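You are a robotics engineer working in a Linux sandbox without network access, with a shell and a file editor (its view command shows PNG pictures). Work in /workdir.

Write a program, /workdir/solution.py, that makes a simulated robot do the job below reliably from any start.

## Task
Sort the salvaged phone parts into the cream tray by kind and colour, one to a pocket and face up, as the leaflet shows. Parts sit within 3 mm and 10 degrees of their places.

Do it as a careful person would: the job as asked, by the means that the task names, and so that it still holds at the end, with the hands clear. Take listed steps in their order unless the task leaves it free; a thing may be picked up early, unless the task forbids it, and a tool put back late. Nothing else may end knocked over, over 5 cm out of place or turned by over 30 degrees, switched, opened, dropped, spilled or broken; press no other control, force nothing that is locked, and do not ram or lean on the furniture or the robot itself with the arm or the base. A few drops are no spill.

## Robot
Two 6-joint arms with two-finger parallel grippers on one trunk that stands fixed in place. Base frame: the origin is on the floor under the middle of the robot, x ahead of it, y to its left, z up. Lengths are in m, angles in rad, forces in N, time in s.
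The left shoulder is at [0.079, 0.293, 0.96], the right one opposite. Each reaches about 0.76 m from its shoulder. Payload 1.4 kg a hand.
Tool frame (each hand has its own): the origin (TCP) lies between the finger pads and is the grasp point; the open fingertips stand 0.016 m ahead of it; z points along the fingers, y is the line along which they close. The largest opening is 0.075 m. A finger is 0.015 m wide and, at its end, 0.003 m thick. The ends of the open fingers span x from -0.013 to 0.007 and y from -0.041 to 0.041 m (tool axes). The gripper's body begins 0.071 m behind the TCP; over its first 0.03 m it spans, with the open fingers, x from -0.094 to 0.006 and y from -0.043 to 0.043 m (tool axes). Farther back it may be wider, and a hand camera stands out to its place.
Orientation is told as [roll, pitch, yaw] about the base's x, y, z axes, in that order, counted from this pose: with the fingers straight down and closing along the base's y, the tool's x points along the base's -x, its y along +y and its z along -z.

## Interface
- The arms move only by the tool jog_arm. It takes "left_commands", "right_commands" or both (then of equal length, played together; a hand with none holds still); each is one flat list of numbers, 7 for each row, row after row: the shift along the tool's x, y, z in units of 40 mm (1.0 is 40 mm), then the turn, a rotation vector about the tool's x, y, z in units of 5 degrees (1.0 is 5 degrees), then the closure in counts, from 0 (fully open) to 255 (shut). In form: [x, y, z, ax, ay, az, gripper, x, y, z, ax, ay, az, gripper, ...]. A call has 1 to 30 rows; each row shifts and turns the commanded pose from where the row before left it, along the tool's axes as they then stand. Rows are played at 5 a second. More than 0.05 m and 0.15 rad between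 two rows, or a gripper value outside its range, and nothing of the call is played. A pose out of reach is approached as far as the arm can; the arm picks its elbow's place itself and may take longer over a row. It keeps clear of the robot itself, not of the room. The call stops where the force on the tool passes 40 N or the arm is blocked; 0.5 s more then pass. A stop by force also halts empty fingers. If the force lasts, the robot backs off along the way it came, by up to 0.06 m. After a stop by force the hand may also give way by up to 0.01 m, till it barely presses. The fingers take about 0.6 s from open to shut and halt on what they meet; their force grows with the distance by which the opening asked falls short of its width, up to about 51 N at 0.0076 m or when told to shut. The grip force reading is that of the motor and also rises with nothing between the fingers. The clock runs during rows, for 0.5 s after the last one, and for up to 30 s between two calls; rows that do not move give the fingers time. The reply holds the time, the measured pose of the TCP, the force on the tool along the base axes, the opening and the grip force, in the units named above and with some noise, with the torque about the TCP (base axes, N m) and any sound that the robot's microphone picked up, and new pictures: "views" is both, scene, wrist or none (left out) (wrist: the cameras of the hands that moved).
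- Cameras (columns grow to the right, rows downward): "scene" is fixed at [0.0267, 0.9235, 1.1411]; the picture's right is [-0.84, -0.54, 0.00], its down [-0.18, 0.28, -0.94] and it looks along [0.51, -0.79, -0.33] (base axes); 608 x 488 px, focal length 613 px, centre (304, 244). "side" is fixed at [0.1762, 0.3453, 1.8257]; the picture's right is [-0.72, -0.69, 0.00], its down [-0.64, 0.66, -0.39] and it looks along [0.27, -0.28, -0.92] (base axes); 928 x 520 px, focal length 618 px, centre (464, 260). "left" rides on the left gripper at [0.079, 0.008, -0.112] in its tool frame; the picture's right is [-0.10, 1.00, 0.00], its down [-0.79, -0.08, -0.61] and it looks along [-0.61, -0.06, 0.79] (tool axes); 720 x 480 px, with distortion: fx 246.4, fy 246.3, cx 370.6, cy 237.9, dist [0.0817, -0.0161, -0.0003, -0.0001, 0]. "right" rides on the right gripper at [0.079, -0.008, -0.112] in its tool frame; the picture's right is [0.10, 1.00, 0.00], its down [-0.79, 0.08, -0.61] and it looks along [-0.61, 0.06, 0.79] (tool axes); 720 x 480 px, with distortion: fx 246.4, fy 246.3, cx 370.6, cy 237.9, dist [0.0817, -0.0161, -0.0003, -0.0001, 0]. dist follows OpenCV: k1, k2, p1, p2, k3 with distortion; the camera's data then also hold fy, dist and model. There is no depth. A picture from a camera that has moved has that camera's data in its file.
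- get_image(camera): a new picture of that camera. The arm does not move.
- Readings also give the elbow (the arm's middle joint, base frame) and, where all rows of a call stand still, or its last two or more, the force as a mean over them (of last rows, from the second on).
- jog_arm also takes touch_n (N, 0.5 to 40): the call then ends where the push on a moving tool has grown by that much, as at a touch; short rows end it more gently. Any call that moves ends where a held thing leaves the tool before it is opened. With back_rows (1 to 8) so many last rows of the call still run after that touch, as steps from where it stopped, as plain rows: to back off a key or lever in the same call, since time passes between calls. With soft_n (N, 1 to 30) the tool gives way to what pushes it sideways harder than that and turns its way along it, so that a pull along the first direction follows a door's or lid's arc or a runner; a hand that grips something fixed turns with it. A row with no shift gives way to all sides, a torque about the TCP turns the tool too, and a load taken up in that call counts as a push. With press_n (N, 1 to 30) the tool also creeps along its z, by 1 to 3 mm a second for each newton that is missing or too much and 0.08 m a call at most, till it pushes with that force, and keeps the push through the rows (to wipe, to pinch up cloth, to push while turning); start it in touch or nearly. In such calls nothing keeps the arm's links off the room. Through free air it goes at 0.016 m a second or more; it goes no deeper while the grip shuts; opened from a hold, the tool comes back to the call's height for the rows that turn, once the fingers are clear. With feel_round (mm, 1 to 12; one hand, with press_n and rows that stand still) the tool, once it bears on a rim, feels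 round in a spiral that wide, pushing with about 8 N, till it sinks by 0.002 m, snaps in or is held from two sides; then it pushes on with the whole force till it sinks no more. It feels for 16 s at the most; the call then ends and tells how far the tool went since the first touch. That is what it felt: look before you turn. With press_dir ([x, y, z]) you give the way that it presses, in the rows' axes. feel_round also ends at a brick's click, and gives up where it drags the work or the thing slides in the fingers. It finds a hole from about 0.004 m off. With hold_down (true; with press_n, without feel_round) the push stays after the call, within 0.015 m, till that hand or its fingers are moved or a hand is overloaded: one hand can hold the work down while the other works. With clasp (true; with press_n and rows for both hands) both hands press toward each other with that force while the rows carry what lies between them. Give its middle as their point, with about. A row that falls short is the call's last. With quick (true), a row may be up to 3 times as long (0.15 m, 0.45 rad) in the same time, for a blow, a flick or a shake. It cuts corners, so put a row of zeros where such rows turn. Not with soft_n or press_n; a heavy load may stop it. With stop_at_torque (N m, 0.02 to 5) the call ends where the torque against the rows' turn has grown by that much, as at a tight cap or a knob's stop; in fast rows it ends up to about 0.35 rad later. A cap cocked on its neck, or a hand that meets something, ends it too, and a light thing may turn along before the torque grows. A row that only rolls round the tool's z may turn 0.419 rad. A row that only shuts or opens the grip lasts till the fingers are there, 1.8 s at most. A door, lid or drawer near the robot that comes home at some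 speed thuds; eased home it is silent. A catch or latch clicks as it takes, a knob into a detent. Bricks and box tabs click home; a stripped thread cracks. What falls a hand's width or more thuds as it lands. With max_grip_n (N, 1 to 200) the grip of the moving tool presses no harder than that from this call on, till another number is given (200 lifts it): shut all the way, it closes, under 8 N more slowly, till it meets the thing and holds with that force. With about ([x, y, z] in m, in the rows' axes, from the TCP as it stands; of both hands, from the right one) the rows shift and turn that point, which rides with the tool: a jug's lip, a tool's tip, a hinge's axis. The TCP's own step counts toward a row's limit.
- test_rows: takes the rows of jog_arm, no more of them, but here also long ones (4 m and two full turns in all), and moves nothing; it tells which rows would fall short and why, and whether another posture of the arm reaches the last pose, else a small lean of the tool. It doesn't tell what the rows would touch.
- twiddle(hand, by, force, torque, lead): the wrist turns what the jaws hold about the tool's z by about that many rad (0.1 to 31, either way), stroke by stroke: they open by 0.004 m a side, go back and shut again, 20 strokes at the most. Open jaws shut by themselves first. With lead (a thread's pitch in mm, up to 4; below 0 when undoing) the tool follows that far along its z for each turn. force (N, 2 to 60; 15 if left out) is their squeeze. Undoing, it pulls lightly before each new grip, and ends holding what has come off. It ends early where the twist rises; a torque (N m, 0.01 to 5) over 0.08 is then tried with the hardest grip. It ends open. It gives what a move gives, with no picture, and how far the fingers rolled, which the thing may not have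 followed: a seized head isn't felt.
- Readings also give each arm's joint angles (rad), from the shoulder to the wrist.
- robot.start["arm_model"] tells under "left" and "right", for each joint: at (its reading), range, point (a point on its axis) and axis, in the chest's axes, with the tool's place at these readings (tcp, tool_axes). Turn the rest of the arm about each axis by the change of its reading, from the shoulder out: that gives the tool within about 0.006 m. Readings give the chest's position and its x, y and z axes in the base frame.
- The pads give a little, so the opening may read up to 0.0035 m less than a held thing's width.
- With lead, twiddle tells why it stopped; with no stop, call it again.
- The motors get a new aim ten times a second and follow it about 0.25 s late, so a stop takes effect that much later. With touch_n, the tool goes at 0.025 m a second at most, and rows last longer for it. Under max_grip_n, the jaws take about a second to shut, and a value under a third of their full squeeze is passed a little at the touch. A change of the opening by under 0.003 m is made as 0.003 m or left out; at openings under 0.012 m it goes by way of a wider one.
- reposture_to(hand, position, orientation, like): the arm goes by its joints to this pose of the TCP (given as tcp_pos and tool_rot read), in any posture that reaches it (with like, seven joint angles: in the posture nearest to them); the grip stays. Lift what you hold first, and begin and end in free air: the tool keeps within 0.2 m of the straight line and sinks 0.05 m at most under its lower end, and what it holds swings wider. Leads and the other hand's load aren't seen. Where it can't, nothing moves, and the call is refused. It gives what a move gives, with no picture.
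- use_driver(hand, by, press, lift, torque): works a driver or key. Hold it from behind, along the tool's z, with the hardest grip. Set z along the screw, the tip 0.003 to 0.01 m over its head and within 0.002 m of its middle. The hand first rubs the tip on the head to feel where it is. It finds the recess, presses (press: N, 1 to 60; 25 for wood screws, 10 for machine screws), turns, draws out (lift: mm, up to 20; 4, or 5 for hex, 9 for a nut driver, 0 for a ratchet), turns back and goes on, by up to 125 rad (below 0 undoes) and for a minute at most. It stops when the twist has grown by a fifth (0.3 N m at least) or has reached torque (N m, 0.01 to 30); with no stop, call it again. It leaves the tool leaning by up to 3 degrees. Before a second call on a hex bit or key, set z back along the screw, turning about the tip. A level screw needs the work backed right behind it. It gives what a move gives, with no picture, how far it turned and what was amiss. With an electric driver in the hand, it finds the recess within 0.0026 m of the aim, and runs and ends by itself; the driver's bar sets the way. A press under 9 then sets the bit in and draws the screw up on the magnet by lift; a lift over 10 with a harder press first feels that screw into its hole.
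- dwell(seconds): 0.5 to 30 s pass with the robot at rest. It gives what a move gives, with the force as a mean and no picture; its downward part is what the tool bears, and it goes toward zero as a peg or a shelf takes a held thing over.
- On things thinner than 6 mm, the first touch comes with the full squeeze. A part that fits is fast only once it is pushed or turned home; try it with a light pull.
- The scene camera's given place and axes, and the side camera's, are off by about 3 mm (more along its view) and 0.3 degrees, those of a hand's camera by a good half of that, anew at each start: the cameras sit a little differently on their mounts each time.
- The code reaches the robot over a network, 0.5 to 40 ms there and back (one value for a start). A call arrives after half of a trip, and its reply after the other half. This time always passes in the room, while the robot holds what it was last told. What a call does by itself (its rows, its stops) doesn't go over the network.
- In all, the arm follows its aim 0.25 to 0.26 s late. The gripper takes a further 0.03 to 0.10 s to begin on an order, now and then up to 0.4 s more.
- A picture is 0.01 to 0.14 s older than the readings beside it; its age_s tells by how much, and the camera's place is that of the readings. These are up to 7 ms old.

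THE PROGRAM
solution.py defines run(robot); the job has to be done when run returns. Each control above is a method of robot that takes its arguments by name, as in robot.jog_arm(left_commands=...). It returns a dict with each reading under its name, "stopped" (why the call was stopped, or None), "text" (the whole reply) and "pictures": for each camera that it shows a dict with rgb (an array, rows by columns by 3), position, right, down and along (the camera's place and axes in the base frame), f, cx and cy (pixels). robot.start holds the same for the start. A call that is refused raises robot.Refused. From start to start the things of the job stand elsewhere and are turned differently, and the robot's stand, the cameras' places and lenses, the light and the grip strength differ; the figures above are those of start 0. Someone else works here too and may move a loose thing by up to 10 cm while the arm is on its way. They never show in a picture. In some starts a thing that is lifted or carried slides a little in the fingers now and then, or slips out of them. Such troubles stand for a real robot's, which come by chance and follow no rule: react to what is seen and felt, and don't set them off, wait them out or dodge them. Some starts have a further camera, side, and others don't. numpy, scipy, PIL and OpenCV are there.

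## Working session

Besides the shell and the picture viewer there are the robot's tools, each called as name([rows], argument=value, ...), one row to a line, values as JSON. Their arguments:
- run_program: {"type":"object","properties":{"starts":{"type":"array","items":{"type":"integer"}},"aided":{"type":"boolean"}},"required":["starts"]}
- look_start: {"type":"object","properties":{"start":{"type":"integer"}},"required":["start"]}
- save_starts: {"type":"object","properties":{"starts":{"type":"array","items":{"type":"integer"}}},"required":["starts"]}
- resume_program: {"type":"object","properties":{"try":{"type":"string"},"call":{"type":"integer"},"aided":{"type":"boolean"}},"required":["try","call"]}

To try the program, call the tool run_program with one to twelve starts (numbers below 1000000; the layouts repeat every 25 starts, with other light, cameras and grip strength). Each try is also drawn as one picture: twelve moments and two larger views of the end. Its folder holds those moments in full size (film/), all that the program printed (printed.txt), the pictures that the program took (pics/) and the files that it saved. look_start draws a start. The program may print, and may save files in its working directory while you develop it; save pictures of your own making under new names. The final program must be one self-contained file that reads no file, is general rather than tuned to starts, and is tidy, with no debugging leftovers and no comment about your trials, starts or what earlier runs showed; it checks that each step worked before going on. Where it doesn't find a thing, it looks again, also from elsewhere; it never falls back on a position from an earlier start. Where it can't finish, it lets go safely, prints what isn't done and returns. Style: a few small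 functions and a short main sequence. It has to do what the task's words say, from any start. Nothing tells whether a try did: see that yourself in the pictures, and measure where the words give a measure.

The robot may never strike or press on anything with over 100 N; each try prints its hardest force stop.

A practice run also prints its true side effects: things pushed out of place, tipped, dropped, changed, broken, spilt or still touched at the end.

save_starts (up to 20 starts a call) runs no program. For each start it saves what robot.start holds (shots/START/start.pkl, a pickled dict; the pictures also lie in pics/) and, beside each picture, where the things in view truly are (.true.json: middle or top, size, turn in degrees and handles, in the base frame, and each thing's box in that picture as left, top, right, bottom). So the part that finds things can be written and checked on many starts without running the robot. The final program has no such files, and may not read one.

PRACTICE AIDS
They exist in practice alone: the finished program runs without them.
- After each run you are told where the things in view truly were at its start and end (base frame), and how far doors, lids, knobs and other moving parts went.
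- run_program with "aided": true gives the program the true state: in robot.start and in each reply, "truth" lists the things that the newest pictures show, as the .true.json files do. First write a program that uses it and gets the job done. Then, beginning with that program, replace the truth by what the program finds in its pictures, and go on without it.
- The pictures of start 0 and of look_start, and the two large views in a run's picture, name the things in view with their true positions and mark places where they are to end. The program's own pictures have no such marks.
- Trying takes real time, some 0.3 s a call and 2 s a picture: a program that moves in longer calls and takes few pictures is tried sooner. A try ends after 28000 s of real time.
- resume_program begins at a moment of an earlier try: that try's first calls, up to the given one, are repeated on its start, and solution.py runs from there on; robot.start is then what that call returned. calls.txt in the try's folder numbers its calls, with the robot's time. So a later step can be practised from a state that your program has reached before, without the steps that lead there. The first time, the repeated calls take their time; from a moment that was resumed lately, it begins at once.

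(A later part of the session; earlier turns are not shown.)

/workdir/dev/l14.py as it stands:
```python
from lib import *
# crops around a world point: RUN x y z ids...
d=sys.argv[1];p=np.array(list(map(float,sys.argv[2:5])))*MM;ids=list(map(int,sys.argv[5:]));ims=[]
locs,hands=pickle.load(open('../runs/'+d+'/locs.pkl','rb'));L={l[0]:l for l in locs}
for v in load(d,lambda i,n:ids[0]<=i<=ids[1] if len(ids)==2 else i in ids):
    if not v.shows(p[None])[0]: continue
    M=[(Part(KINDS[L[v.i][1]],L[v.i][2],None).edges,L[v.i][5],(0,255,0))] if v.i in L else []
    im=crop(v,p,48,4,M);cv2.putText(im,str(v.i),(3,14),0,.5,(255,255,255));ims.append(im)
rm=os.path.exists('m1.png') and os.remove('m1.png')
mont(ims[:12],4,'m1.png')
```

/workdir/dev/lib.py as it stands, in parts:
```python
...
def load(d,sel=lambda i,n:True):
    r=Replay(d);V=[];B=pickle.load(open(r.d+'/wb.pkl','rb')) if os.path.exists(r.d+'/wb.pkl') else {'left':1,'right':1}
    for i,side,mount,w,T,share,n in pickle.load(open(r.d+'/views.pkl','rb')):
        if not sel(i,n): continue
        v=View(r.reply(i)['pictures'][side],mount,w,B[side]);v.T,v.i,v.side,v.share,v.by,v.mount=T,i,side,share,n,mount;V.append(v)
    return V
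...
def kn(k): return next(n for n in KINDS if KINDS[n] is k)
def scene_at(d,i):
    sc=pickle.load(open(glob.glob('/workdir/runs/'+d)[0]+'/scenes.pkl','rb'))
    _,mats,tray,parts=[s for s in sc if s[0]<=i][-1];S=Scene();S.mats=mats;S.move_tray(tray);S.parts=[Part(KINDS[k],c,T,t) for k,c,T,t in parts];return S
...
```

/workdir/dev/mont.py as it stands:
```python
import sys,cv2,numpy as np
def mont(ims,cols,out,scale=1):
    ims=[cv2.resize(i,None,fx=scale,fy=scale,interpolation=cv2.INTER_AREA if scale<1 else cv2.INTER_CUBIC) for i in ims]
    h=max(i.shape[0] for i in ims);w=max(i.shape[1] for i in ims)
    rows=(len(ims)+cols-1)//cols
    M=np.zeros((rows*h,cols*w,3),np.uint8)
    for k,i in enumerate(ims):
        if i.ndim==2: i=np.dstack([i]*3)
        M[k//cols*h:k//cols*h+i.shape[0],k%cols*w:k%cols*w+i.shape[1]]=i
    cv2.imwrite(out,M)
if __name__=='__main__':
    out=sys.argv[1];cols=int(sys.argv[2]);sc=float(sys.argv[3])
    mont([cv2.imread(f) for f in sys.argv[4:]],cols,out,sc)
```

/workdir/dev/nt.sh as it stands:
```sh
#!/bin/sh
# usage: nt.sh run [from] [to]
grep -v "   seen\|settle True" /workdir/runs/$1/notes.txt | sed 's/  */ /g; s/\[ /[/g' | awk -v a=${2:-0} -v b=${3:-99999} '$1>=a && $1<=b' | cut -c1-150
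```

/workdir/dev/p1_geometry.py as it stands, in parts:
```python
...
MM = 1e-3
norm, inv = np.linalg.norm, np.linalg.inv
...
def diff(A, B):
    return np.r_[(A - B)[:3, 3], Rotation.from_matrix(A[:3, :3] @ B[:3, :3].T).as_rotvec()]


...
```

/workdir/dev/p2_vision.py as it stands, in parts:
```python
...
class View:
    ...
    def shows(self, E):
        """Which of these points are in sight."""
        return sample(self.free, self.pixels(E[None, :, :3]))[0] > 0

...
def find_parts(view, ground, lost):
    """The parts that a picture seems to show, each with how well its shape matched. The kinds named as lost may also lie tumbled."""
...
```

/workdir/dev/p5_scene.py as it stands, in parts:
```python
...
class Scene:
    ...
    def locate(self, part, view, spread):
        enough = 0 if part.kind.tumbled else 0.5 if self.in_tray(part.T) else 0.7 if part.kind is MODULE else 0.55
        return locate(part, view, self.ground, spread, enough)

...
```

```bash
cd /workdir/dev; ./nt.sh 036_start98 | grep "PLAN\|FAILED\|DROP\|CHECK\|SURVEY\|TRAY" | sed 's/FAILED the fingers missed it/MISS/' | cut -c1-112 | awk '$1>780' | head -130
```

```text
797 PLAN purple holder [-154. -9.3 -6.9 -17. 12. 1562.2] 0.76 ('right', 16, 0, 0) to [-77.9 -119.9 1.3] s 1.4
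818 PLAN bezel [-54.9 259.4 2.6 29.9 4.8 334.5] 0.88 ('left', 8, 0, 0) to [-18. 47.6 1.3] s 1.9
836 PLAN bezel [-77.1 -284.3 3.3 2.7 0.9 1085.7] 0.86 ('left', 32, 3, 0) to [-17.9 1.5 1.3] s 1.1
855 PLAN bezel [-20.9 1.6 0.9 86.5 78.1 1571.6] 0.61 ('left', 16, 2, 0) to [-17.9 1.5 1.3] s 1.9
874 PLAN bezel [-21.5 -294.3 3. 7.5 1.7 -405. ] 0.78 ('right', 27, 0, 1) to [-69.1 47.5 1.3] s 1.3
888 DROP bezel [-8.3 -170.8 29.1]
888 FAILED dropped
896 PLAN bezel_back [1.1 -195.2 -6.4 -2.6 -7.6 59.8] 0.97 ('right', 50, 1, 0) to [-69.1 47.5 1.3] s 0.6
917 PLAN bezel [-151.3 -148.6 -7.1 0.1 10.1 733.5] 0.94 ('left', 0, 3, 0) to [-69.1 47.5 1.3] s 1.1
944 PLAN bezel [-97.3 -374.5 3.2 26.8 -1.7 39.4] 0.86 ('right', 22, 0, 1) to [-69.1 1.4 1.3] s 1.4
974 PLAN module [-157.2 165.1 -6.8 -2.5 0.9 -12.2] 0.84 ('left', 0, 3, 0) to [-18.1 140. 1.3] s 1.2
987 DROP module [-115.6 166.6 28.6]
987 FAILED dropped
995 PLAN module [-110.4 159.2 10.1 0.8 -6.2 540. ] 0.8 ('left', 0, 0, 0) to [-18.1 140. 1.3] s 0.5
1014 PLAN module [-200.7 207.9 -6.3 -5. 6.6 979. ] 0.74 ('left', -20, 3, 3) to [-18. 101.8 1.3] s 0.8
1025 DROP module [-91.5 172.9 32. ]
1025 FAILED dropped
1033 PLAN module [-98.8 149.7 10. 0.3 -3.6 238. ] 0.46 ('left', 8, 0, 0) to [-18. 101.8 1.3] s 1.2
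1042 MISS
1051 PLAN module [-99.7 148.8 9.6 5.8 -0.5 317.3] 0.53 ('left', 16, 3, 0) to [-18. 101.8 1.3] s 1.9
1063 MISS
1072 PLAN module [-99.3 149.3 10. -1.7 -1.9 273. ] 0.49 ('left', 0, 1, 0) to [-18. 101.8 1.3] s 1.3
1079 FAILED the hand did not settle
1086 PLAN module [-95.4 150.7 -0.4 2.5 -11.1 260.4] 0.67 ('left', 0, 1, 0) to [-18. 101.8 1.3] s 1.3
1098 MISS
1107 PLAN module [-98.6 152.9 9.7 4.8 2.1 327.5] 0.49 ('left', 22, 0, 0) to [-18. 101.8 1.3] s 0.9
1121 MISS
1130 PLAN module [-102.2 146.4 9.7 -0.7 3. -62.2] 0.5 ('left', 0, 0, 0) to [-18. 101.8 1.3] s 1.4
1135 TRAY MOVED [-1. 1.7 0. 0. 0. 10.9]
1141 MISS
1150 PLAN module [-104.6 142.8 9.6 2. 0.6 95.1] 0.49 ('left', 0, 3, 0) to [-19.4 98.8 10.9] s 0.5
1159 MISS
1168 PLAN module [-104.3 143.1 9.6 -0.6 -0.4 12.1] 0.49 ('left', 0, 1, 0) to [-19.4 98.8 10.9] s 1.9
1180 MISS
1189 PLAN module [-104.1 141.8 9.6 2.4 2.1 1570.3] 0.54 ('left', 27, 2, 0) to [-19.4 98.8 10.9] s 1.3
1191 FAILED it is not there
1197 PLAN module [-104.2 142.3 9.6 -0.1 -1.5 -3.5] 0.52 ('left', 22, 0, 0) to [-71. 136.5 10.9] s 1.5
1199 FAILED it is not there
1205 PLAN module [-104.1 142.5 9.6 1.4 -1.8 -21.7] 0.54 ('left', -27, 3, 3) to [-71. 136.5 10.9] s 0.5
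1214 MISS
1223 PLAN module [-103.7 143.7 9.9 -1.1 10.6 -87.6] 0.49 ('left', -27, 1, 1) to [-71. 136.5 10.9] s 3.2
1231 MISS
1240 PLAN module [-103.9 142.1 9.8 -0.5 4. -20.3] 0.49 ('left', -20, 0, 0) to [-71. 136.5 10.9] s 1.5
1249 MISS
1258 PLAN module [-104.4 143.1 9.6 2.6 -0.6 52.1] 0.48 ('left', 0, 3, 3) to [-71. 136.5 10.9] s 1.2
1267 MISS
1276 PLAN module [-104.1 143.3 9.7 1.2 2.5 -24.1] 0.53 ('left', 22, 1, 1) to [-71. 136.5 10.9] s 1.4
1289 MISS
1298 PLAN module [-103.9 142.3 9.7 0.9 6.3 -45.9] 0.49 ('left', 0, 0, 0) to [-71. 136.5 10.9] s 1.4
1319 FAILED the hand did not settle
1325 PLAN module [-103.8 142.7 9.8 0.2 6.4 -74.5] 0.55 ('left', 0, 0, 0) to [-71. 136.5 10.9] s 0.9
1339 MISS
1348 PLAN module [-103.9 141.9 9.7 -1.8 2.6 -54.3] 0.56 ('left', 0, 0, 0) to [-71. 136.5 10.9] s 1.6
1359 MISS
1368 PLAN module [-104.4 142.6 9.6 -0.2 -0.3 57.8] 0.51 ('left', 27, 3, 0) to [-71. 136.5 10.9] s 0.7
1370 FAILED it is not there
1376 PLAN module [-104.1 142.6 9.7 2.1 0.1 -16.9] 0.54 ('left', 0, 3, 3) to [-70.6 98.3 10.9] s 2.4
1385 MISS
1394 PLAN module [-103.9 143.2 9.7 0.1 -3.4 -66.3] 0.5 ('left', 8, 0, 0) to [-70.6 98.3 10.9] s 1.4
1404 MISS
1413 PLAN module [-105. 142.8 9.6 1. -0.8 163.5] 0.47 ('left', -27, 0, 1) to [-70.6 98.3 10.9] s 2.5
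1415 TRAY MOVED [-0.1 2.2 0. 0. 0. 1. ]
1419 MISS
1428 PLAN module [-101.8 149. 9.4 2.2 1. 43.4] 0.44 ('left', 27, 1, 0) to [-68.8 99.4 1. ] s 1.5
1437 MISS
1446 PLAN module [-101.2 148.8 9.6 3.1 -3.1 -126. ] 0.5 ('left', 0, 3, 0) to [-68.8 99.4 1. ] s 1.6
1456 MISS
1465 PLAN module [-102. 144.1 9.5 -2. -2.9 1.8] 0.5 ('left', -27, 1, 1) to [-68.8 99.4 1. ] s 1.6
1472 MISS
1481 PLAN module [-101.1 148.7 9.8 3.2 3.4 -120.1] 0.51 ('left', 8, 3, 3) to [-68.8 99.4 1. ] s 1.4
1492 MISS
1501 PLAN module [-101.9 144.3 9.5 -0.1 -1.5 -45.4] 0.54 ('left', -20, 3, 3) to [-68.8 99.4 1. ] s 0.8
1515 MISS
1524 PLAN module [-101.9 144.1 9.6 0.6 -3.8 -33.3] 0.51 ('left', 22, 0, 0) to [-68.8 99.4 1. ] s 1.0
1526 FAILED it is not there
1532 PLAN module [-102.1 143.6 9.6 0.7 -4.5 8.7] 0.46 ('left', -27, 3, 3) to [-68.8 99.4 1. ] s 1.6
1538 MISS
1547 CHECK
1568 PLAN board_back [136.4 57.4 -7. -1. -14.2 -2667.5] 0.71 ('left', 36, 2, 2) to [-155. -10. 1570.8] s 2.5
1590 FAILED the hand did not settle
1597 SURVEY left
1620 SURVEY right
1642 PLAN black board [-23. 138.5 -0.9 339.5 603.6 1301.1] 0.36 ('left', 36, 3, 3) to [-155. 130. 0.] s 4.6
1645 FAILED it is not there
1651 SURVEY left
1674 SURVEY right
1696 SURVEY right
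1720 SURVEY left
1742 PLAN board_back [137.5 57.8 -6.8 7. -7.1 -2678.4] 0.72 ('left', 36, 2, 2) to [-155. -10. 1570.8] s 2.4
1760 PLAN board_back [-154.9 -9.4 -6. -7.3 19.4 1556.6] 0.67 ('right', 50, 0, 0) to [47.8 -98.1 1. ] s 0.6
1782 PLAN black board [-157.1 -136.5 -6.8 2. -0.3 2043.1] 0.69 ('right', 22, 0, 0) to [47.8 -98.1 1. ] s 0.8
1792 DROP black board [11.1 -100.8 29.1]
1792 FAILED dropped
1800 PLAN black board [35. -97.3 1.2 -35.1 526. -117.4] 0.35 ('left', 32, 0, 0) to [-155. -80. -1570.8] s 2.1
1805 FAILED it is not there
1814 SURVEY right
1837 SURVEY left
1859 PLAN module [-100.3 140.4 9.7 -9.4 -0.4 22.5] 0.59 ('left', 27, 3, 0) to [-17.6 99.5 1. ] s 1.6
1861 FAILED it is not there
1863 TRAY MOVED [-1.1 2. 0. 0. 0. 17.4]
1867 PLAN module [-105. 141.8 9.6 -1.5 -1.3 -47.3] 0.54 ('left', 16, 1, 0) to [-20.2 98.9 17.4] s 1.6
1875 MISS
1884 PLAN module [-104.3 146.6 9.7 3.9 1.3 -142.7] 0.54 ('left', 0, 3, 3) to [-20.2 98.9 17.4] s 1.6
1894 MISS
1899 TRAY MOVED [0.9 2.7 0. 0. 0. 6.7]
1903 PLAN module [-101.8 144.3 9.6 4.2 -0.9 42.4] 0.58 ('left', -27, 0, 1) to [-17.1 99.9 6.7] s 1.7
1907 TRAY MOVED [-0.1 2.2 0. 0. 0. -8.4]
1910 MISS
1919 PLAN module [-100.9 144.9 9.6 2.8 -3.2 53. ] 0.49 ('left', -20, 1, 3) to [-16.7 99.6 -8.4] s 1.6
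1927 MISS
1936 PLAN module [-99.8 149.2 9.8 1. 5.4 -136.7] 0.53 ('left', 0, 0, 3) to [-16.7 99.6 -8.4] s 1.7
1947 MISS
1956 PLAN module [-100.6 141.8 9.5 -2.2 7.3 -59.7] 0.6 ('left', 0, 0, 3) to [-16.7 99.6 -8.4] s 0.6
1965 MISS
1974 PLAN module [-100.7 137.4 9.5 2.8 0.9 8. ] 0.56 ('left', 22, 0, 0) to [-16.7 99.6 -8.4] s 1.6
1977 FAILED the hand did not settle
1983 PLAN module [-100.6 137.3 9.5 1.5 -6.6 8.3] 0.56 ('left', 22, 0, 0) to [-16.7 99.6 -8.4] s 1.8
1990 MISS
1999 PLAN module [-101.6 137.3 9.6 -1.3 -1. 68.9] 0.47 ('right', 36, 1, 1) to [-155. -10. 0.] s 2.7
2009 MISS
2020 PLAN module [-100.4 141.7 9.5 11.3 3. 1530.8] 0.61 ('left', -27, 2, 1) to [-67.6 138.3 -8.4] s 2.8
2027 MISS
2036 PLAN module [-100.7 138.2 9.6 7.9 -7.5 -0.7] 0.58 ('right', 36, 1, 1) to [-155. -10. 0.] s 2.9
2040 FAILED it is not there
2048 PLAN module [-100.7 137.3 9.5 1.2 -15.1 -2.8] 0.54 ('left', -27, 1, 1) to [-67.6 138.3 -8.4] s 3.0
2054 MISS
2063 PLAN module [-100.4 141.8 9.6 7.9 5. 1525.9] 0.57 ('left', 16, 2, 3) to [-67.6 138.3 -8.4] s 2.9
2079 MISS
2088 PLAN module [-93.7 139.2 0.1 0.4 -1.7 2.2] 0.79 ('left', 27, 0, 1) to [-67.6 138.3 -8.4] s 1.9
2108 PLAN module [-37.5 396.8 -3.7 5.9 -2.9 405.6] 0.86 ('left', 0, 0, 3) to [-67.9 100.1 -8.4] s 2.0
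```

```bash
cd /workdir/dev; python l14.py 036_start98 -98 148 3 1026 1075; ./nt.sh 036_start98 1025 1110 | cut -c1-130
```

```text
1025 DROP module [-91.5 172.9 32. ]
1025 FAILED dropped
1026 shut 0.0 tip [-91.5 172.9 32. ]
1027 EXAMINE [-91.5 172.9 0. ]
1033 there module [-98.8 149.7 10. 0.3 -3.6 238. ] 0.46 False
1033 PLAN module [-98.8 149.7 10. 0.3 -3.6 238. ] 0.46 ('left', 8, 0, 0) to [-18. 101.8 1.3] s 1.2
1035 locate module black share 0.54 moved [-3.5 -0.3 -0.1 -41.3] z 9.9 tilt 0.3 | loc 0.62 [1.6 0.1 -0.3] view 1034
1037 locate module black share 0.68 moved [5.2 0.6 -7.4 81.9] z 2.5 tilt 2.7 | loc 0.62 [2.5 0.1 -0.6] view 1036
1042 shut 0.0 tip [-107. 152.6 8.9]
1042 FAILED the fingers missed it
1043 shut 0.0 tip [-107. 152.6 8.9]
1044 EXAMINE [-107. 152.6 0. ]
1051 there module [-99.7 148.8 9.6 5.8 -0.5 317.3] 0.53 False
1051 PLAN module [-99.7 148.8 9.6 5.8 -0.5 317.3] 0.53 ('left', 16, 3, 0) to [-18. 101.8 1.3] s 1.9
1053 locate module None share 0.16 moved [-5.5 5.5 0.4 168.3] z 10.0 tilt 0.1 | loc 0.69 [0.9 3.5 -0.2] view 1052
1053 locate module black share 0.52 moved [2. 9.3 0.2 -108.4] z 9.8 tilt 0.5 | loc 0.69 [0.9 3.5 -0.2] view 1052
1055 locate module black share 0.57 moved [0.8 0.3 -1.8 57.7] z 8.0 tilt 5.0 | loc 0.71 [1.2 3.3 0.3] view 1054
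1063 shut 0.0 tip [-100. 161.8 9.5]
1063 FAILED the fingers missed it
1064 shut 0.0 tip [-100. 161.8 9.4]
1065 EXAMINE [-100. 161.8 0. ]
1072 there module [-99.3 149.3 10. -1.7 -1.9 273. ] 0.49 False
1072 PLAN module [-99.3 149.3 10. -1.7 -1.9 273. ] 0.49 ('left', 0, 1, 0) to [-18. 101.8 1.3] s 1.3
1074 locate module black share 0.66 moved [2.5 4.3 -5. -16.4] z 5.0 tilt 40.1 | loc 0.79 [1.5 3.4 1.2] view 1073
1074 go failed True [-0.2 -13. 2.2 -672.1 -203.4 4.2]
1079 settle False 5 [-5.7 2.3 1.2 -276.9 -128.9 -48.3]
1079 FAILED the hand did not settle
1079 EXAMINE [-96.8 153.6 5. ]
1086 there module [-95.4 150.7 -0.4 2.5 -11.1 260.4] 0.67 False
1086 PLAN module [-95.4 150.7 -0.4 2.5 -11.1 260.4] 0.67 ('left', 0, 1, 0) to [-18. 101.8 1.3] s 1.3
1088 locate module black share 0.78 moved [-0.2 -0.2 0.6 26.1] z 0.3 tilt 0.1 | loc 0.77 [1.6 3. 1.1] view 1087
1090 locate module black share 0.76 moved [-0.1 0. -0.1 13.5] z 0.1 tilt 0.3 | loc 0.75 [1.9 2.9 1.3] view 1089
1098 shut 0.0 tip [-95.3 143.4 9.1]
1098 FAILED the fingers missed it
1099 shut 0.0 tip [-95.3 143.4 9.1]
1100 EXAMINE [-95.3 143.4 0. ]
1107 there module [-98.6 152.9 9.7 4.8 2.1 327.5] 0.49 False
1107 PLAN module [-98.6 152.9 9.7 4.8 2.1 327.5] 0.49 ('left', 22, 0, 0) to [-18. 101.8 1.3] s 0.9
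1109 locate module black share 0.63 moved [4.4 -2.2 -10.3 -26.1] z -0.6 tilt 3.9 | loc 0.69 [1. 3.1 1.1] view 1108
```

View /workdir/dev/m1.png

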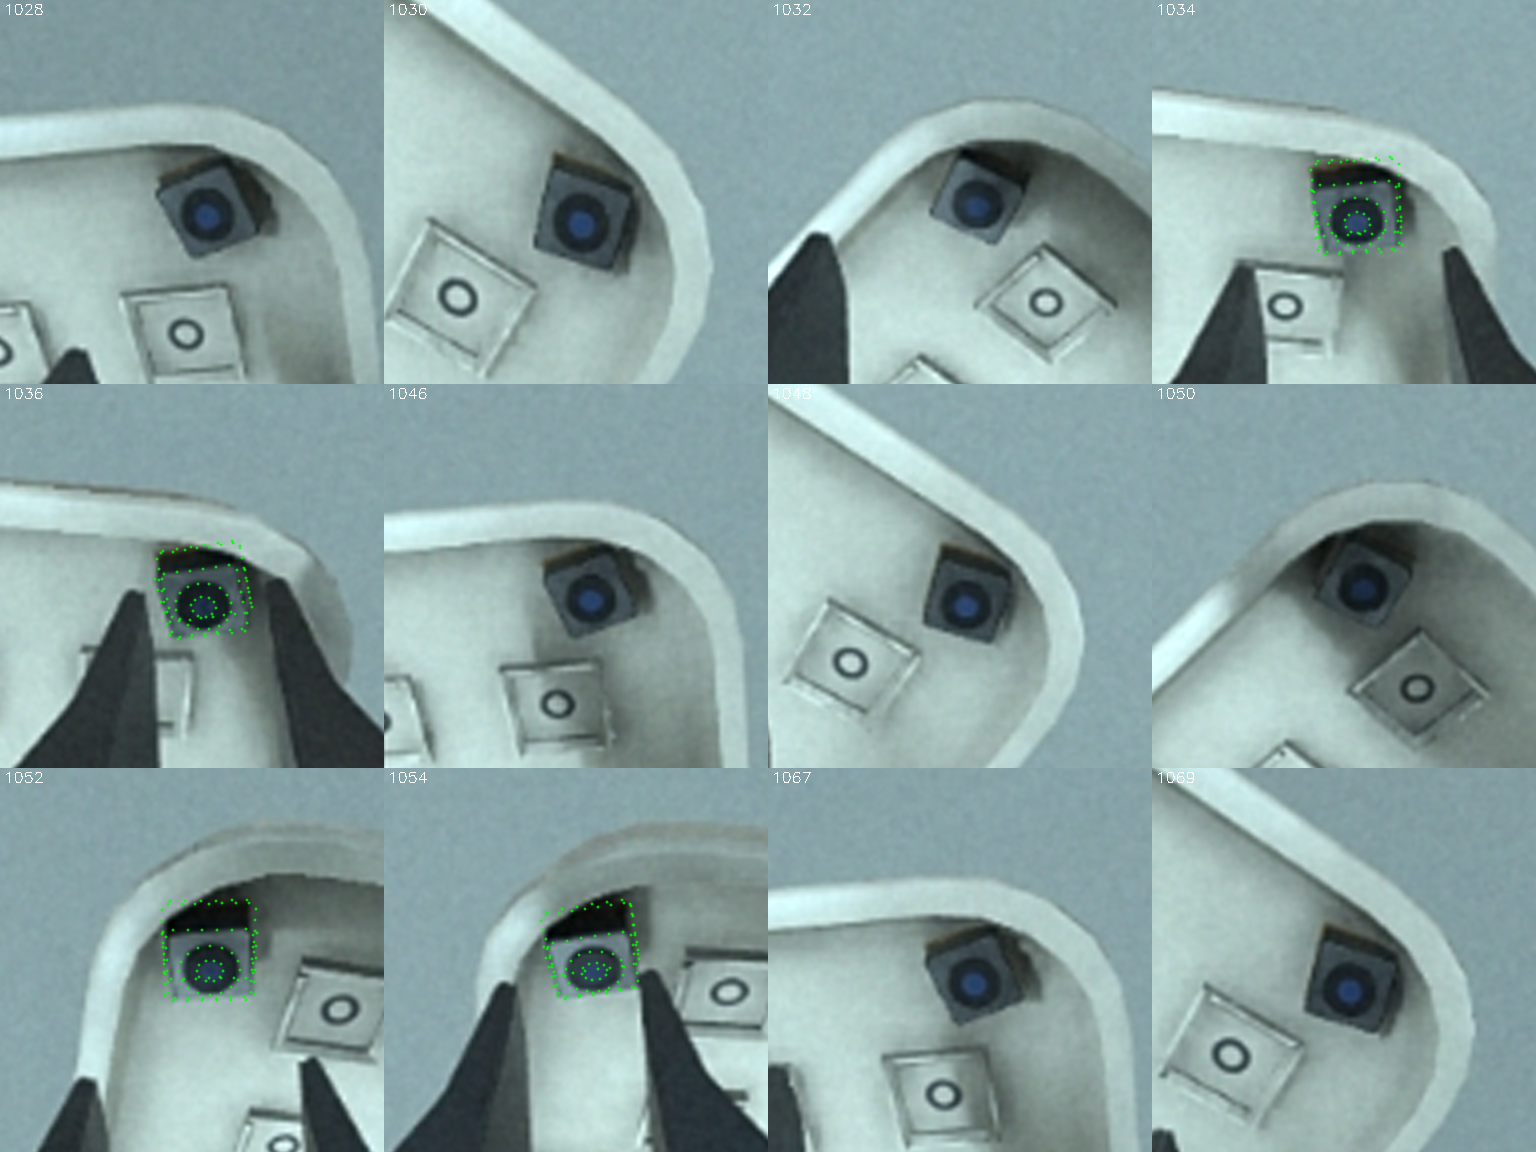

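```bash
cd /workdir/dev; ./nt.sh 036_start91 | grep -n "DROP purple"; ./nt.sh 036_start91 | awk '/DROP purple/{f=1} f' | grep -v "votes\|mats\|obs\|refind" | head -24 | cut -c1-130; N=$(./nt.sh 036_start91 | grep "DROP purple" | cut -d' ' -f1); python l14.py 036_start91 -25 -95 3 $N $((N+60))
```

```text
417:829 DROP purple holder [-26.8 -98.3 30.9]
829 DROP purple holder [-26.8 -98.3 30.9]
829 FAILED dropped
830 shut 0.6 tip [-26.7 -98.3 31.4]
831 EXAMINE [-26.7 -98.3 0. ]
837 there red holder [-8.4 -68.3 0.1 2.8 -8.8 50. ] 0.65 True
837 there red holder [-9.2 -127.8 -0. -8.1 -2.7 -10.3] 0.6 True
837 there yellow holder [-43.8 -68.2 0.5 -0.6 -11.1 42.1] 0.63 True
837 there yellow holder [-43.6 -127.9 0.7 3.8 -10.8 1.2] 0.67 True
837 SURVEY right
860 SURVEY left
884 RECESS purple holder True [75.9 20.5 61.8] view 883
884 PLAN purple holder [87.4 265.3 1.6 6.6 -27.1 2823.3] 0.52 ('left', 22, 2, 2) to [-155. -10. 1570.8] s 3.4
886 locate holder purple share 0.79 moved [0.8 -3.2 1.4 8.7] z 3.0 tilt 0.4 | loc 0.69 [-0.5 -1.4 2.3] view 885
888 locate holder purple share 0.81 moved [-0.4 0.3 -0.3 -2.3] z 2.7 tilt 0.3 | loc 0.63 [-0.7 -0.9 1.3] view 887
891 shut 35.4 tip [88. 263.5 2.3]
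894 in hand [-0.2 0.1 -0.4 -8.9 1.9 13.6] 0.75 wide [0.7 -1.8 15.8] 0.77 view 893
901 locate holder purple share 0.9 moved [0.6 -1.7 -0. 13.3] z -7.0 tilt 0.8 | loc 0.66 [-0.9 -2.3 -1. ] view 900
901 LIES purple holder [0.4 -2.2 -0. -14.6 0.7 3.2] False
903 RECESS purple holder True [1.1 65. 75.9] view 902
903 PLAN purple holder [-154.6 -12.2 -7. -10.9 12. 1574. ] 0.72 ('right', 8, 0, 0) to [-78.7 -68.2 2.1] s 2.0
906 locate holder purple share 0.9 moved [-0.1 0.1 -0.1 3.8] z -7.1 tilt 0.8 | loc 0.69 [-0.8 -1. -2.7] view 905
909 TRAY MOVED [0.1 -2.8 0. 0. 0. -2.9]
909 locate holder purple share 0.87 moved [1.3 0.4 0.1 -8.5] z -6.9 tilt 0.3 | loc 0.79 [-1.3 -0.8 -4.3] view 908
912 shut 35.2 tip [-154.1 -15.2 -7.3]
```

View /workdir/dev/m1.png

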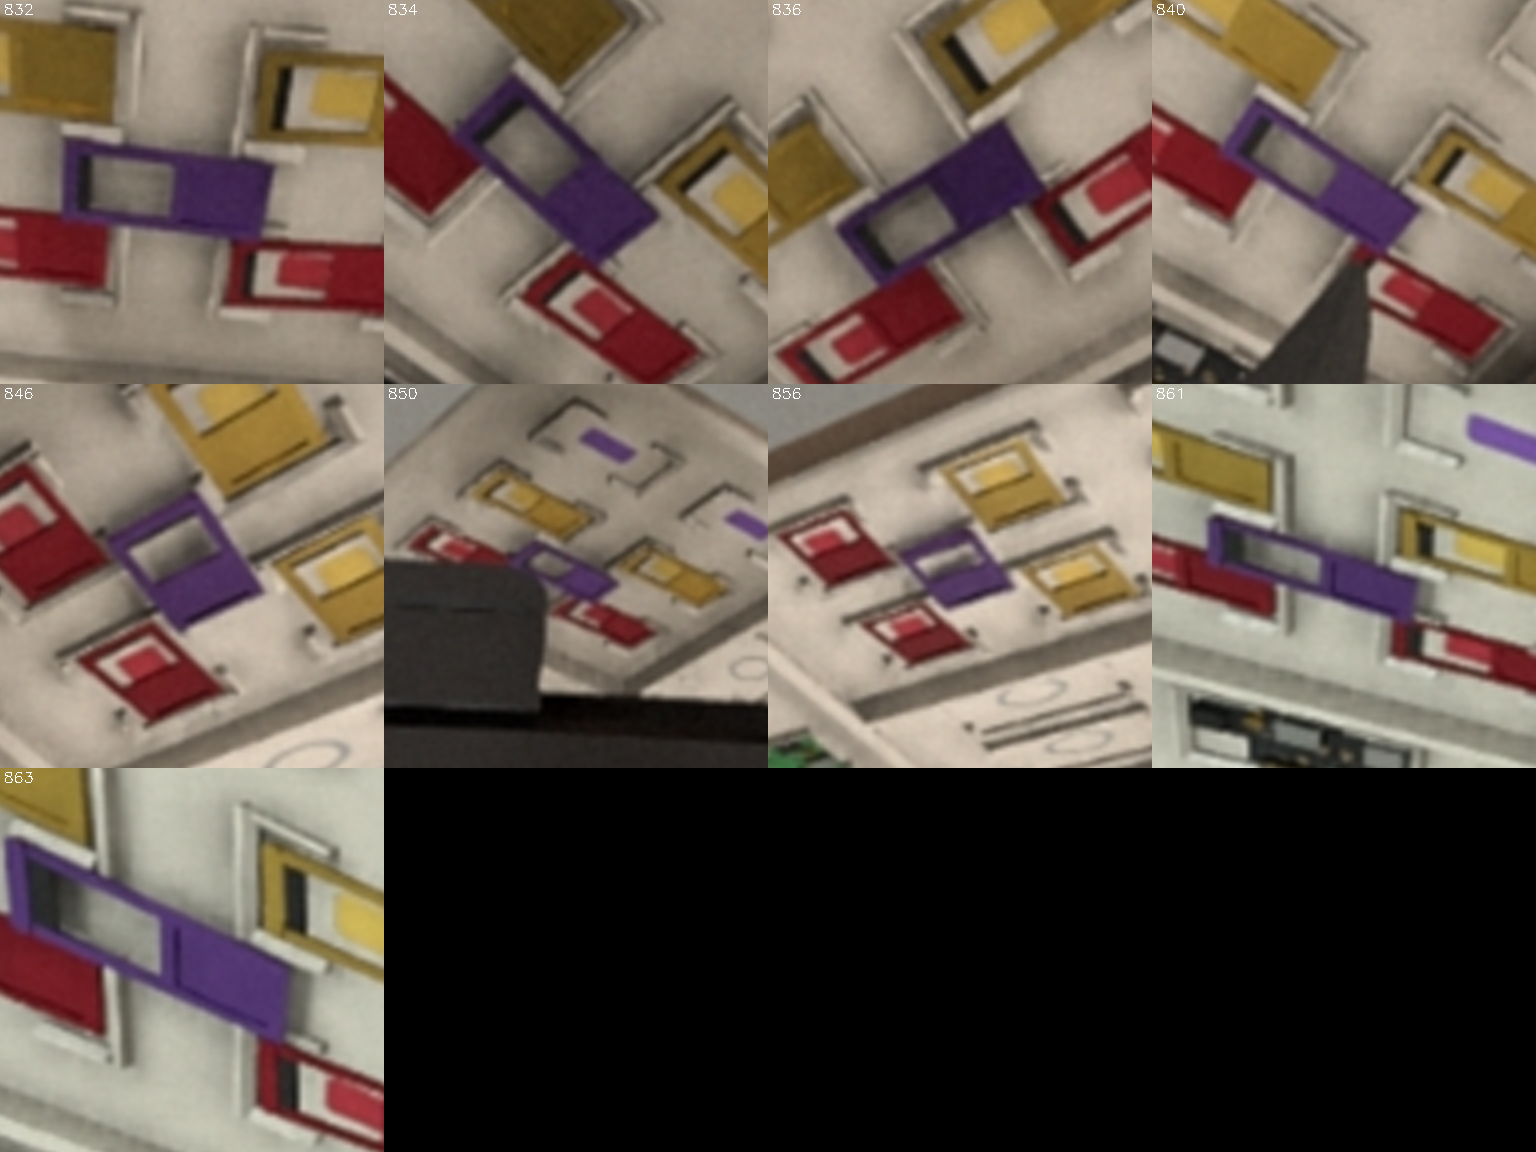

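```bash
cd /workdir/dev; cat > q32.py <<'E'
from lib import *
d=sys.argv[1];p=np.array(list(map(float,sys.argv[2:4])))*MM;a,b=map(int,sys.argv[4:6])
S=scene_at(d,a)
for v in load(d,lambda i,n:a<=i<=b):
    if not v.shows(np.r_[p,0][None])[0]: continue
    print(v.i,v.share)
    for part,score in find_parts(v,S.ground,set(sys.argv[6:])):
        if norm(part.T[:2,3]-p)<.02:
            T,share=S.locate(part,v,0.001)
            print('    ',kn(part.kind),part.colour,diff(part.T,np.eye(4))*1e3,'score %.2f trust %.2f'%(score,part.trust),'-> %.2f %.2f'%(share,share*max(share,score)),diff(T,np.eye(4))*1e3)
E
python q32.py 036_start91 -25 -95 830 864
```

```text
832 0.77
     board black [ -26.5  -84.8    0.3   -5.1  -14.3 3099.2] score 0.45 trust 0.13 -> 0.27 0.12 [ -28.4  -84.8    3.2    2.5   -0.2 3086.3]
834 0.69
     board black [  -36.8   -91.5    -1.3   -28.4    28.1 -1519.8] score 0.48 trust 0.13 -> 0.26 0.13 [  -38.9   -94.      1.9   144.7   157.9 -1521.6]
     holder yellow [  -43.    -88.3     1.2    24.1   -14.4 -3114.1] score 0.39 trust 0.11 -> 0.28 0.11 [  -43.5   -89.1     3.1     2.9    -1.3 -3105.1]
836 0.74
840 0.74
     board black [ -26.8  -85.9    0.9  -26.    -3.9 3093.9] score 0.47 trust 0.14 -> 0.31 0.15 [ -28.4  -85.     3.    -6.5    5.9 3074.2]
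     holder purple [  -15.6   -88.9    -0.1    15.1   -45.7 -1618.4] score 0.39 trust 0.13 -> 0.32 0.13 [  -18.    -87.1     3.1     5.9    -7.9 -1585.6]
     board black [  -36.5   -92.3    -0.9   -28.    -20.9 -1560. ] score 0.39 trust 0.11 -> 0.25 0.10 [  -39.6   -93.1     1.5   139.6   148.  -1557.1]
846 0.67
     board black [  -32.1   -93.3     2.8    24.8    67.6 -1668.8] score 0.47 trust 0.15 -> 0.27 0.13 [  -32.1   -94.5     3.9     5.2     4.2 -1685.8]
850 0.64
856 0.62
861 0.73
863 0.76
     holder red [ -10.9 -106.1    3.5   61.1  -52.8 3104.1] score 0.61 trust 0.19 -> 0.31 0.19 [  -8.2 -108.8   -0.3   18.   -12.2 3087.6]
     board black [ -26.4  -85.7    0.2   -0.3  -44.6 3114.7] score 0.47 trust 0.15 -> 0.30 0.14 [ -27.5  -84.6    1.9    3.5  -13.1 3098.6]
```

```bash
cd /workdir/dev; for s in 98 99 91 76; do echo == $s; ./nt.sh 036_start$s | grep "DROP\|FAILED\|SURVEY\|PLAN\|NOT SEATED\|TRAY MOVED\|CHECK" | grep -v "FAILED dropped" | awk '/DROP/{printf "\n%s %s %s %s %s %s:", $1,$3,$4,$5,$6,$7; n=0; next} {n++; if(n<9){ if($2=="PLAN"){ s=$0; sub(/.*PLAN /,"",s); sub(/\] .*/,"]",s); gsub(/\.[0-9]*/,"",s); printf " %s %s;", $1, s} else if ($2=="FAILED") printf " F:%s %s;", $(NF-1),$NF; else printf " %s;", $2}}' | cut -c1-250; echo; done
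```

```text
== 98
 SURVEY; SURVEY; 51 blue board [84 -408 2 7 8 2763 ]; TRAY; TRAY; 67 blue board [-155 -9 -6 -1 4 -1538]; 87 blue board [147 -420 2 -8 0 -467]; TRAY;
232 black board [112.7 39.3 28.5]: TRAY; SURVEY; TRAY; SURVEY; 285 black board [-66 350 3 1 2 -13]; 354 module [185 -355 -3 -3 -4 -33]; 379 module [143 302 -3 2 -3 -181]; SURVEY;
462 red holder [34.4 -173.5 29.6]: 482 holder_back [31 -197 -6 -26 5 2782]; 501 holder_back [-154 -9 -6 0 2 1570]; 526 red holder [-156 -142 -6 -14 4 -1092]; 548 red holder [104 -317 2 -6 -1 2988]; TRAY; 571 red holder [-157 -9 -6 14 12 -1584];
583 red holder [-110.2 -43.3 30.7]: 595 red holder [-104 -42 10 -211 264 -1158]; 616 red holder [-154 -81 -6 -16 -4 -1561]; 637 yellow holder [21 -398 2 3 27 2917]; 655 yellow holder [-155 -10 -6 17 13 -1587];
667 yellow holder [-135.3 -15.5 29.1]: 677 yellow holder [-131 -20 -7 -15 4 -1156]; F:not settle; 711 yellow holder [-152 -11 -7 -6 12 -2092]; 734 yellow holder [-125 343 3 -3 -5 -271]; 757 purple holder [165 -327 3 -3 7 -355 ]; 778 purple holder [12
888 bezel [-8.3 -170.8 29.1] : 896 bezel_back [1 -195 -6 -2 -7 59]; 917 bezel [-151 -148 -7 0 10 733]; 944 bezel [-97 -374 3 26 -1 39]; 974 module [-157 165 -6 -2 0 -12];
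987 module [-115.6 166.6 28.6] : 995 module [-110 159 10 0 -6 540 ]; 1014 module [-200 207 -6 -5 6 979 ];
1025 module [-91.5 172.9 32. ]: 1033 module [-98 149 10 0 -3 238 ]; F:missed it; 1051 module [-99 148 9 5 -0 317]; F:missed it; 1072 module [-99 149 10 -1 -1 273 ]; F:not settle; 1086 module [-95 150 -0 2 -11 260]; F:missed it;
1792 black board [11.1 -100.8 29.1]: 1800 black board [35 -97 1 -35 526 -117]; F:not there; SURVEY; SURVEY; 1859 module [-100 140 9 -9 -0 22]; F:not there; TRAY; 1867 module [-105 141 9 -1 -1 -47];
2119 module [-65.6 111.1 33. ]: 2127 module [-67 105 1 314 -31 -31]; F:not settle; CHECK; 2182 black board [-21 138 -5 563 718 1218]; F:not there; SURVEY;

== 99
 SURVEY; SURVEY; 51 blue board [111 -390 3 -3 -6 -253 ]; 64 blue board [-156 -13 -7 5 3 -18]; F:get there; SURVEY; SURVEY; 129 blue board [45 -394 3 -4 2 2988];
393 green board [-118.6 4.4 39.9]: 402 board_back [-154 -12 -6 -2 3 1935]; 418 board_back [-155 24 -6 0 7 1569]; 440 green board [-144 -53 -7 0 2 -556]; 462 black board [43 273 3 6 -6 139]; 479 black board [-155 -7 -7 8 7 -5 ];
492 black board [-109.9 -7.9 40.4]: SURVEY; SURVEY; 547 black board [-99 -4 7 -2 474 -70]; 563 black board [-157 -79 -6 1 4 -733]; 583 black board [-87 360 3 -3 2 -80]; 602 black board [-153 -11 -7 8 -0 -5]; 627 red holder [-19 -304 3 -3 -5 11]; 645 
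760 yellow holder [0.6 -22.1 37.3]: 768 yellow holder [-0 -17 4 -261 34 380]; F:missed it; 790 yellow holder [1 -19 5 -275 35 357]; 809 purple holder [110 -298 2 7 2 -140 ];
820 purple holder [-71.6 -69.6 29.7]: 831 purple holder [-69 -69 2 -0 -14 16]; 854 purple holder [98 273 3 -8 -13 2912]; 870 purple holder [-156 -7 -7 -8 -2 2368]; 892 bezel [-83 269 2 32 -1 252];
904 bezel [-25.3 135.3 30.3] : 912 bezel [-25 131 2 3 13 616 ]; 930 bezel [-81 -307 2 -12 16 1391];
942 bezel [-18.8 -183.3 28.9] : 950 bezel_back [-19 -220 -7 2 5 1171]; 971 bezel [-154 -44 -7 4 12 1048]; 991 bezel [-138 -309 3 5 -2 1299];
1002 bezel [-45.7 -84.9 28.9] : 1010 bezel [-38 -82 2 5 22 760 ]; 1032 bezel [-139 -402 2 16 -3 252];
1042 bezel [-67.4 -11. 28.4] : 1052 module [158 88 -7 -5 2 934]; F:it slipped; 1067 module [159 87 -6 -7 -10 905]; 1085 module [-156 -11 -6 -6 -3 809]; 1104 module [63 383 -4 8 -5 41]; F:missed it; 1120 module [61 383 -4 3 -0 -235]; 1140 module [14 4
1187 module [-120.2 30.5 30.9] : 1195 module [-126 25 -7 -0 0 318]; CHECK; 1235 blue board [30 43 7 64 384 28]; 1253 blue board [-154 95 -6 4 -1 -1 ];
1263 blue board [-71.7 81.8 29.7]: SURVEY; SURVEY; 1316 blue board [-64 81 8 11 9 -51]; CHECK;

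== 91
 SURVEY; SURVEY; 51 blue board [55 -380 2 9 17 2931]; TRAY; 64 blue board [-156 -8 -6 5 3 -1567 ]; F:not there; 73 blue board [-143 2 -7 29 -11 -1562]; 95 blue board [-155 165 -6 18 3 -779];
109 blue board [5.3 112.7 27.6]: TRAY; 117 blue board [0 113 2 -14 141 -230]; 138 blue board [119 -381 2 -10 4 -301]; TRAY; TRAY; 154 blue board [-153 -6 -6 4 3 799]; TRAY; 176 green board [96 355 3 4 -4 -2994];
210 green board [-133.5 -29.3 30.3]: 218 green board [-129 -25 -7 -1 -5 540]; 235 green board [-156 -9 -7 0 3 -2355]; 254 green board [33 358 2 5 0 -3000]; 271 green board [-155 -9 -6 6 0 -2335];
282 green board [-117.3 3.7 28.6]: 290 green board [-138 -15 -6 2 -7 -3017]; TRAY; TRAY; 307 green board [-155 26 -6 5 2 -1573 ]; TRAY; 330 black board [33 267 3 7 -2 57];
341 black board [85.3 182.6 37.8]: 349 black board [90 186 2 -447 6 -4]; F:missed it; 365 black board [90 185 2 -450 3 4]; 385 black board [-153 165 -6 5 5 771]; TRAY; F:not there; 398 black board [-168 82 -6 -1 6 809]; 417 black board [-157 -9 -7 -2
535 black board [67.6 -12.9 30.: 543 black board [67 -15 3 6 -9 37]; 575 red holder [-6 -288 3 2 -10 -35];
585 red holder [5.5 -196.2 29.7]: TRAY; 595 red holder [6 -197 -7 -5 -6 -37]; TRAY; TRAY; 614 red holder [-156 -9 -6 -13 1 782]; 638 red holder [61 -288 3 4 13 -3124]; TRAY; TRAY;
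701 yellow holder [-115.5 -25.7 29.4]: 720 holder_back [-139 -43 -6 -15 17 2190]; TRAY; 737 holder_back [-156 -9 -6 16 -15 1568]; TRAY; 771 yellow holder [-151 -196 -6 -2 4 2063]; TRAY; 795 yellow holder [-148 368 3 -6 -6 -410]; 816 purple holder [11
829 purple holder [-26.8 -98.3 30.9]: SURVEY; SURVEY; 884 purple holder [87 265 1 6 -27 2823]; 903 purple holder [-154 -12 -7 -10 12 1574 ]; TRAY; SURVEY; SURVEY; 968 bezel [-92 270 3 21 7 184];
1025 bezel [-49.3 -61.1 27.6] : 1033 bezel [-47 -61 3 11 -2 1018]; 1055 bezel [-131 -384 2 21 -4 198];
1076 bezel [-44. -72. 29.7] : 1084 bezel [-49 -66 2 9 3 1319 ]; 1106 module [-150 215 -4 159 24 1039];
1119 module [-41.2 164. 28.4] : 1127 module [-7 151 0 -26 -11 1003]; F:missed it; 1144 module [-7 152 0 20 -3 1029]; F:it slipped; 1161 module [-13 152 1 32 -13 1106]; F:missed it; 1179 module [-16 152 -1 -19 -0 1094]; F:missed it;
1259 module [-42.1 183.6 30.7] : 1267 module [-35 184 -6 0 -5 1692]; 1287 module [-122 -253 -4 -2 -2 744]; CHECK; SURVEY; SURVEY; CHECK; SURVEY; SURVEY;

== 76
 SURVEY; SURVEY; 51 blue board [42 -373 3 3 -0 2727]; TRAY; TRAY; 66 blue board [-155 -10 -6 4 4 -1562];
77 blue board [-109.8 0.5 30.8]: TRAY; 85 blue board [-97 -4 7 -175 264 -1155]; 104 blue board [105 -387 2 -0 -14 -506]; 120 blue board [-154 -10 -7 5 3 3];
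136 blue board [15.4 73.5 30.8]: 144 blue board [17 74 8 0 1 9]; 161 module [87 296 -4 3 -5 330]; F:missed it; 180 module [87 298 -4 -3 -4 346]; F:missed it; 195 module [87 298 -4 4 2 285]; F:missed it; 211 module [90 301 -4 5 -4 279];
526 black board [-66. -13.1 39.: 537 black board [-62 -10 4 -198 -3 2 ]; 555 black board [-154 -10 -6 -1 5 766 ]; 574 black board [-108 329 3 4 3 -108]; 593 black board [-155 -9 -6 0 4 -4];
605 black board [-38.7 -39.2 29.8]: 613 black board [-26 -57 3 -2 -10 -475]; 630 black board [-157 -8 -6 6 2 8]; 651 red holder [1 -269 2 -4 -0 -249];
661 red holder [2.1 -126.4 28.9]: 671 red holder [5 -119 3 112 -586 395]; 694 red holder [-156 -114 -7 0 -11 805]; 715 red holder [66 -283 3 9 -5 2933]; 736 red holder [-156 -12 -6 1 8 -787];
751 red holder [-28.4 -103.2 31.3]: 761 red holder [-25 -102 2 -5 163 -12]; F:not settle; 788 red holder [-24 -101 0 28 -14 -74]; 819 yellow holder [-17 -361 2 -1 6 2876]; 835 yellow holder [-156 -10 -6 11 11 -1567];
846 yellow holder [-81.3 -44.2 30.5]: 857 yellow holder [-70 -60 2 110 -43 -628]; F:get there; 900 holder_back [-72 -65 1 288 -97 2365]; 919 holder_back [-154 -10 -6 17 11 -1574]; 944 yellow holder [-148 35 -6 12 12 -2599]; 963 yellow holder [-157 -8
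1000 yellow holder [-14.1 169.3 37.5]: 1020 holder_back [-46 186 -4 188 148 -1312]; 1037 holder_back [-154 -9 -6 -1 -15 -10]; 1060 yellow holder [-147 34 -6 9 4 -2617]; 1078 yellow holder [-154 -7 -6 -15 8 1552]; 1103 purple holder [127 -299 2 -31 12
1113 purple holder [81.7 -187.9 40.1]: 1127 holder_back [82 -193 -6 -3 -17 -1015]; 1144 holder_back [-157 -9 -6 3 6 -25]; 1168 purple holder [-149 -56 -7 -10 12 2607]; 1200 purple holder [75 238 2 -5 -28 2879]; TRAY; TRAY; 1216 purple holder [-155 -9
1231 purple holder [-98.5 -105. 29.4]: 1248 purple holder [-100 -104 6 -84 -21 -5 ]; LIES; 1286 holder_back [-81 -125 3 -5 197 58]; 1313 purple holder [-152 -51 -7 -11 7 2621]; 1331 bezel [-107 237 2 28 5 225];
1345 bezel [-63.2 178.5 30.3] : SURVEY; SURVEY; 1398 bezel [-58 -256 2 -8 5 1138]; 1416 bezel [-113 -244 3 0 4 1033];
1427 bezel [-28.2 -68. 28.8] : 1435 bezel [-32 -68 2 -4 7 1010]; 1460 bezel [-138 -334 3 -12 7 -5 ]; LIES; 1489 bezel [-69 39 1 -70 78 1340]; F:missed it; 1508 module [91 304 -4 -2 -0 235]; 1532 module [-50 -377 -4 -5 -4 481]; SURVEY;
1633 bezel [-93.2 -27.2 30.7] : 1642 bezel [-86 -13 3 -231 65 510]; 1664 module [-142 179 -7 224 36 447]; F:missed it; 1680 module [-140 178 -7 4 -6 397]; 1699 module [-155 132 -6 5 -12 -31];
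1710 module [-69.9 114.2 29.1] : 1718 module [-66 116 0 -5 -6 587]; 1738 module [-123 286 -3 5 -10 99]; 1760 module [-156 -149 -6 -2 -7 811];
1770 module [-122.1 -97.7 28.4] : 1779 down [-144 -65 -6 -0 2 1349]; 1799 module [-152 -159 -7 1 -3 541]; CHECK; 1857 green board [71 330 3 2 6 -2787]; 1876 green board [-152 -8 -6 9 2 -1566];
1886 green board [44.1 -8.8 45.4]: 1892 green board [14 329 3 -1 -0 -2958]; 1907 green board [-155 -9 -6 3 1 -2349]; TRAY; 1933 green board [42 -2 2 2 107 -241]; 1958 module [-17 97 3 1 -0 -129]; CHECK;
```

```bash
cd /workdir/dev; ./nt.sh 036_start98 1792 1815 | cut -c1-140; python l14.py 036_start98 33 -99 4 1793 1830;  python q32.py 036_start98 33 -99 1793 1830 board
```

```text
1792 DROP black board [11.1 -100.8 29.1]
1792 FAILED dropped
1793 shut 0.0 tip [11.1 -100.8 29.1]
1794 EXAMINE [11.1 -100.8 0. ]
1800 there red holder [-7.9 -121.8 0.5 -5.1 -5.3 3.1] 0.69 True
1800 there black board [35. -97.3 1.2 -35.1 526. -117.4] 0.35 False
1800 PLAN black board [35. -97.3 1.2 -35.1 526. -117.4] 0.35 ('left', 32, 0, 0) to [-155. -80. -1570.8] s 2.1
1805 locate board black share 0.25 moved [1.8 1.6 2.2 117.6] z 3.5 tilt 0.2 | loc 0.68 [-1.2 2. 0. ] view 1804
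1805 locate board black share 0.3 moved [2.1 -12.7 1.7 119.7] z 3.0 tilt 0.1 | loc 0.68 [-1.2 2. 0. ] view 1804
1805 FAILED it is not there
1805 EXAMINE [35. -97.3 1.2]
1814 SURVEY right
1795 0.59
     board black [  49.5  -94.3   -3.   -78.3  142.6 -144.2] score 0.43 trust 0.16 -> 0.59 0.35 [  35.   -97.3    1.2  -35.1  526.  -117.4]
     board black [  48.5 -108.9   -1.4   41.5   72.2   77.2] score 0.41 trust 0.13 -> 0.42 0.17 [  42.1 -110.2    4.1    4.2  -42.8    9.7]
1797 0.67
     board black [   48.5   -94.2     0.7   126.2     2.6 -3137.4] score 0.46 trust 0.13 -> 0.28 0.13 [   49.8   -94.      0.2    -6.4     7.9 -3134.9]
1799 0.68
1804 0.68
1809 0.59
     board black [  44.8 -102.3    0.4   -9.9   31.8  -10. ] score 0.43 trust 0.12 -> 0.27 0.12 [  40.5 -102.9    3.5   -7.4   34.6   -5.7]
1811 0.66
1813 0.61
1815 0.68
1817 0.74
     board black [ 46.9 -95.4  -4.    6.4   4.2 -92.4] score 0.44 trust 0.13 -> 0.40 0.18 [ 38.8 -96.    3.6  -1.4   5.2 -14.9]
1819 0.62
1823 0.78
1825 0.67
     board black [ 39.3 -98.7   2.3  18.3  -2.2  18.3] score 0.39 trust 0.17 -> 0.35 0.13 [ 37.7 -97.6   1.9  -3.2 182.7   8.6]
1829 0.58
```

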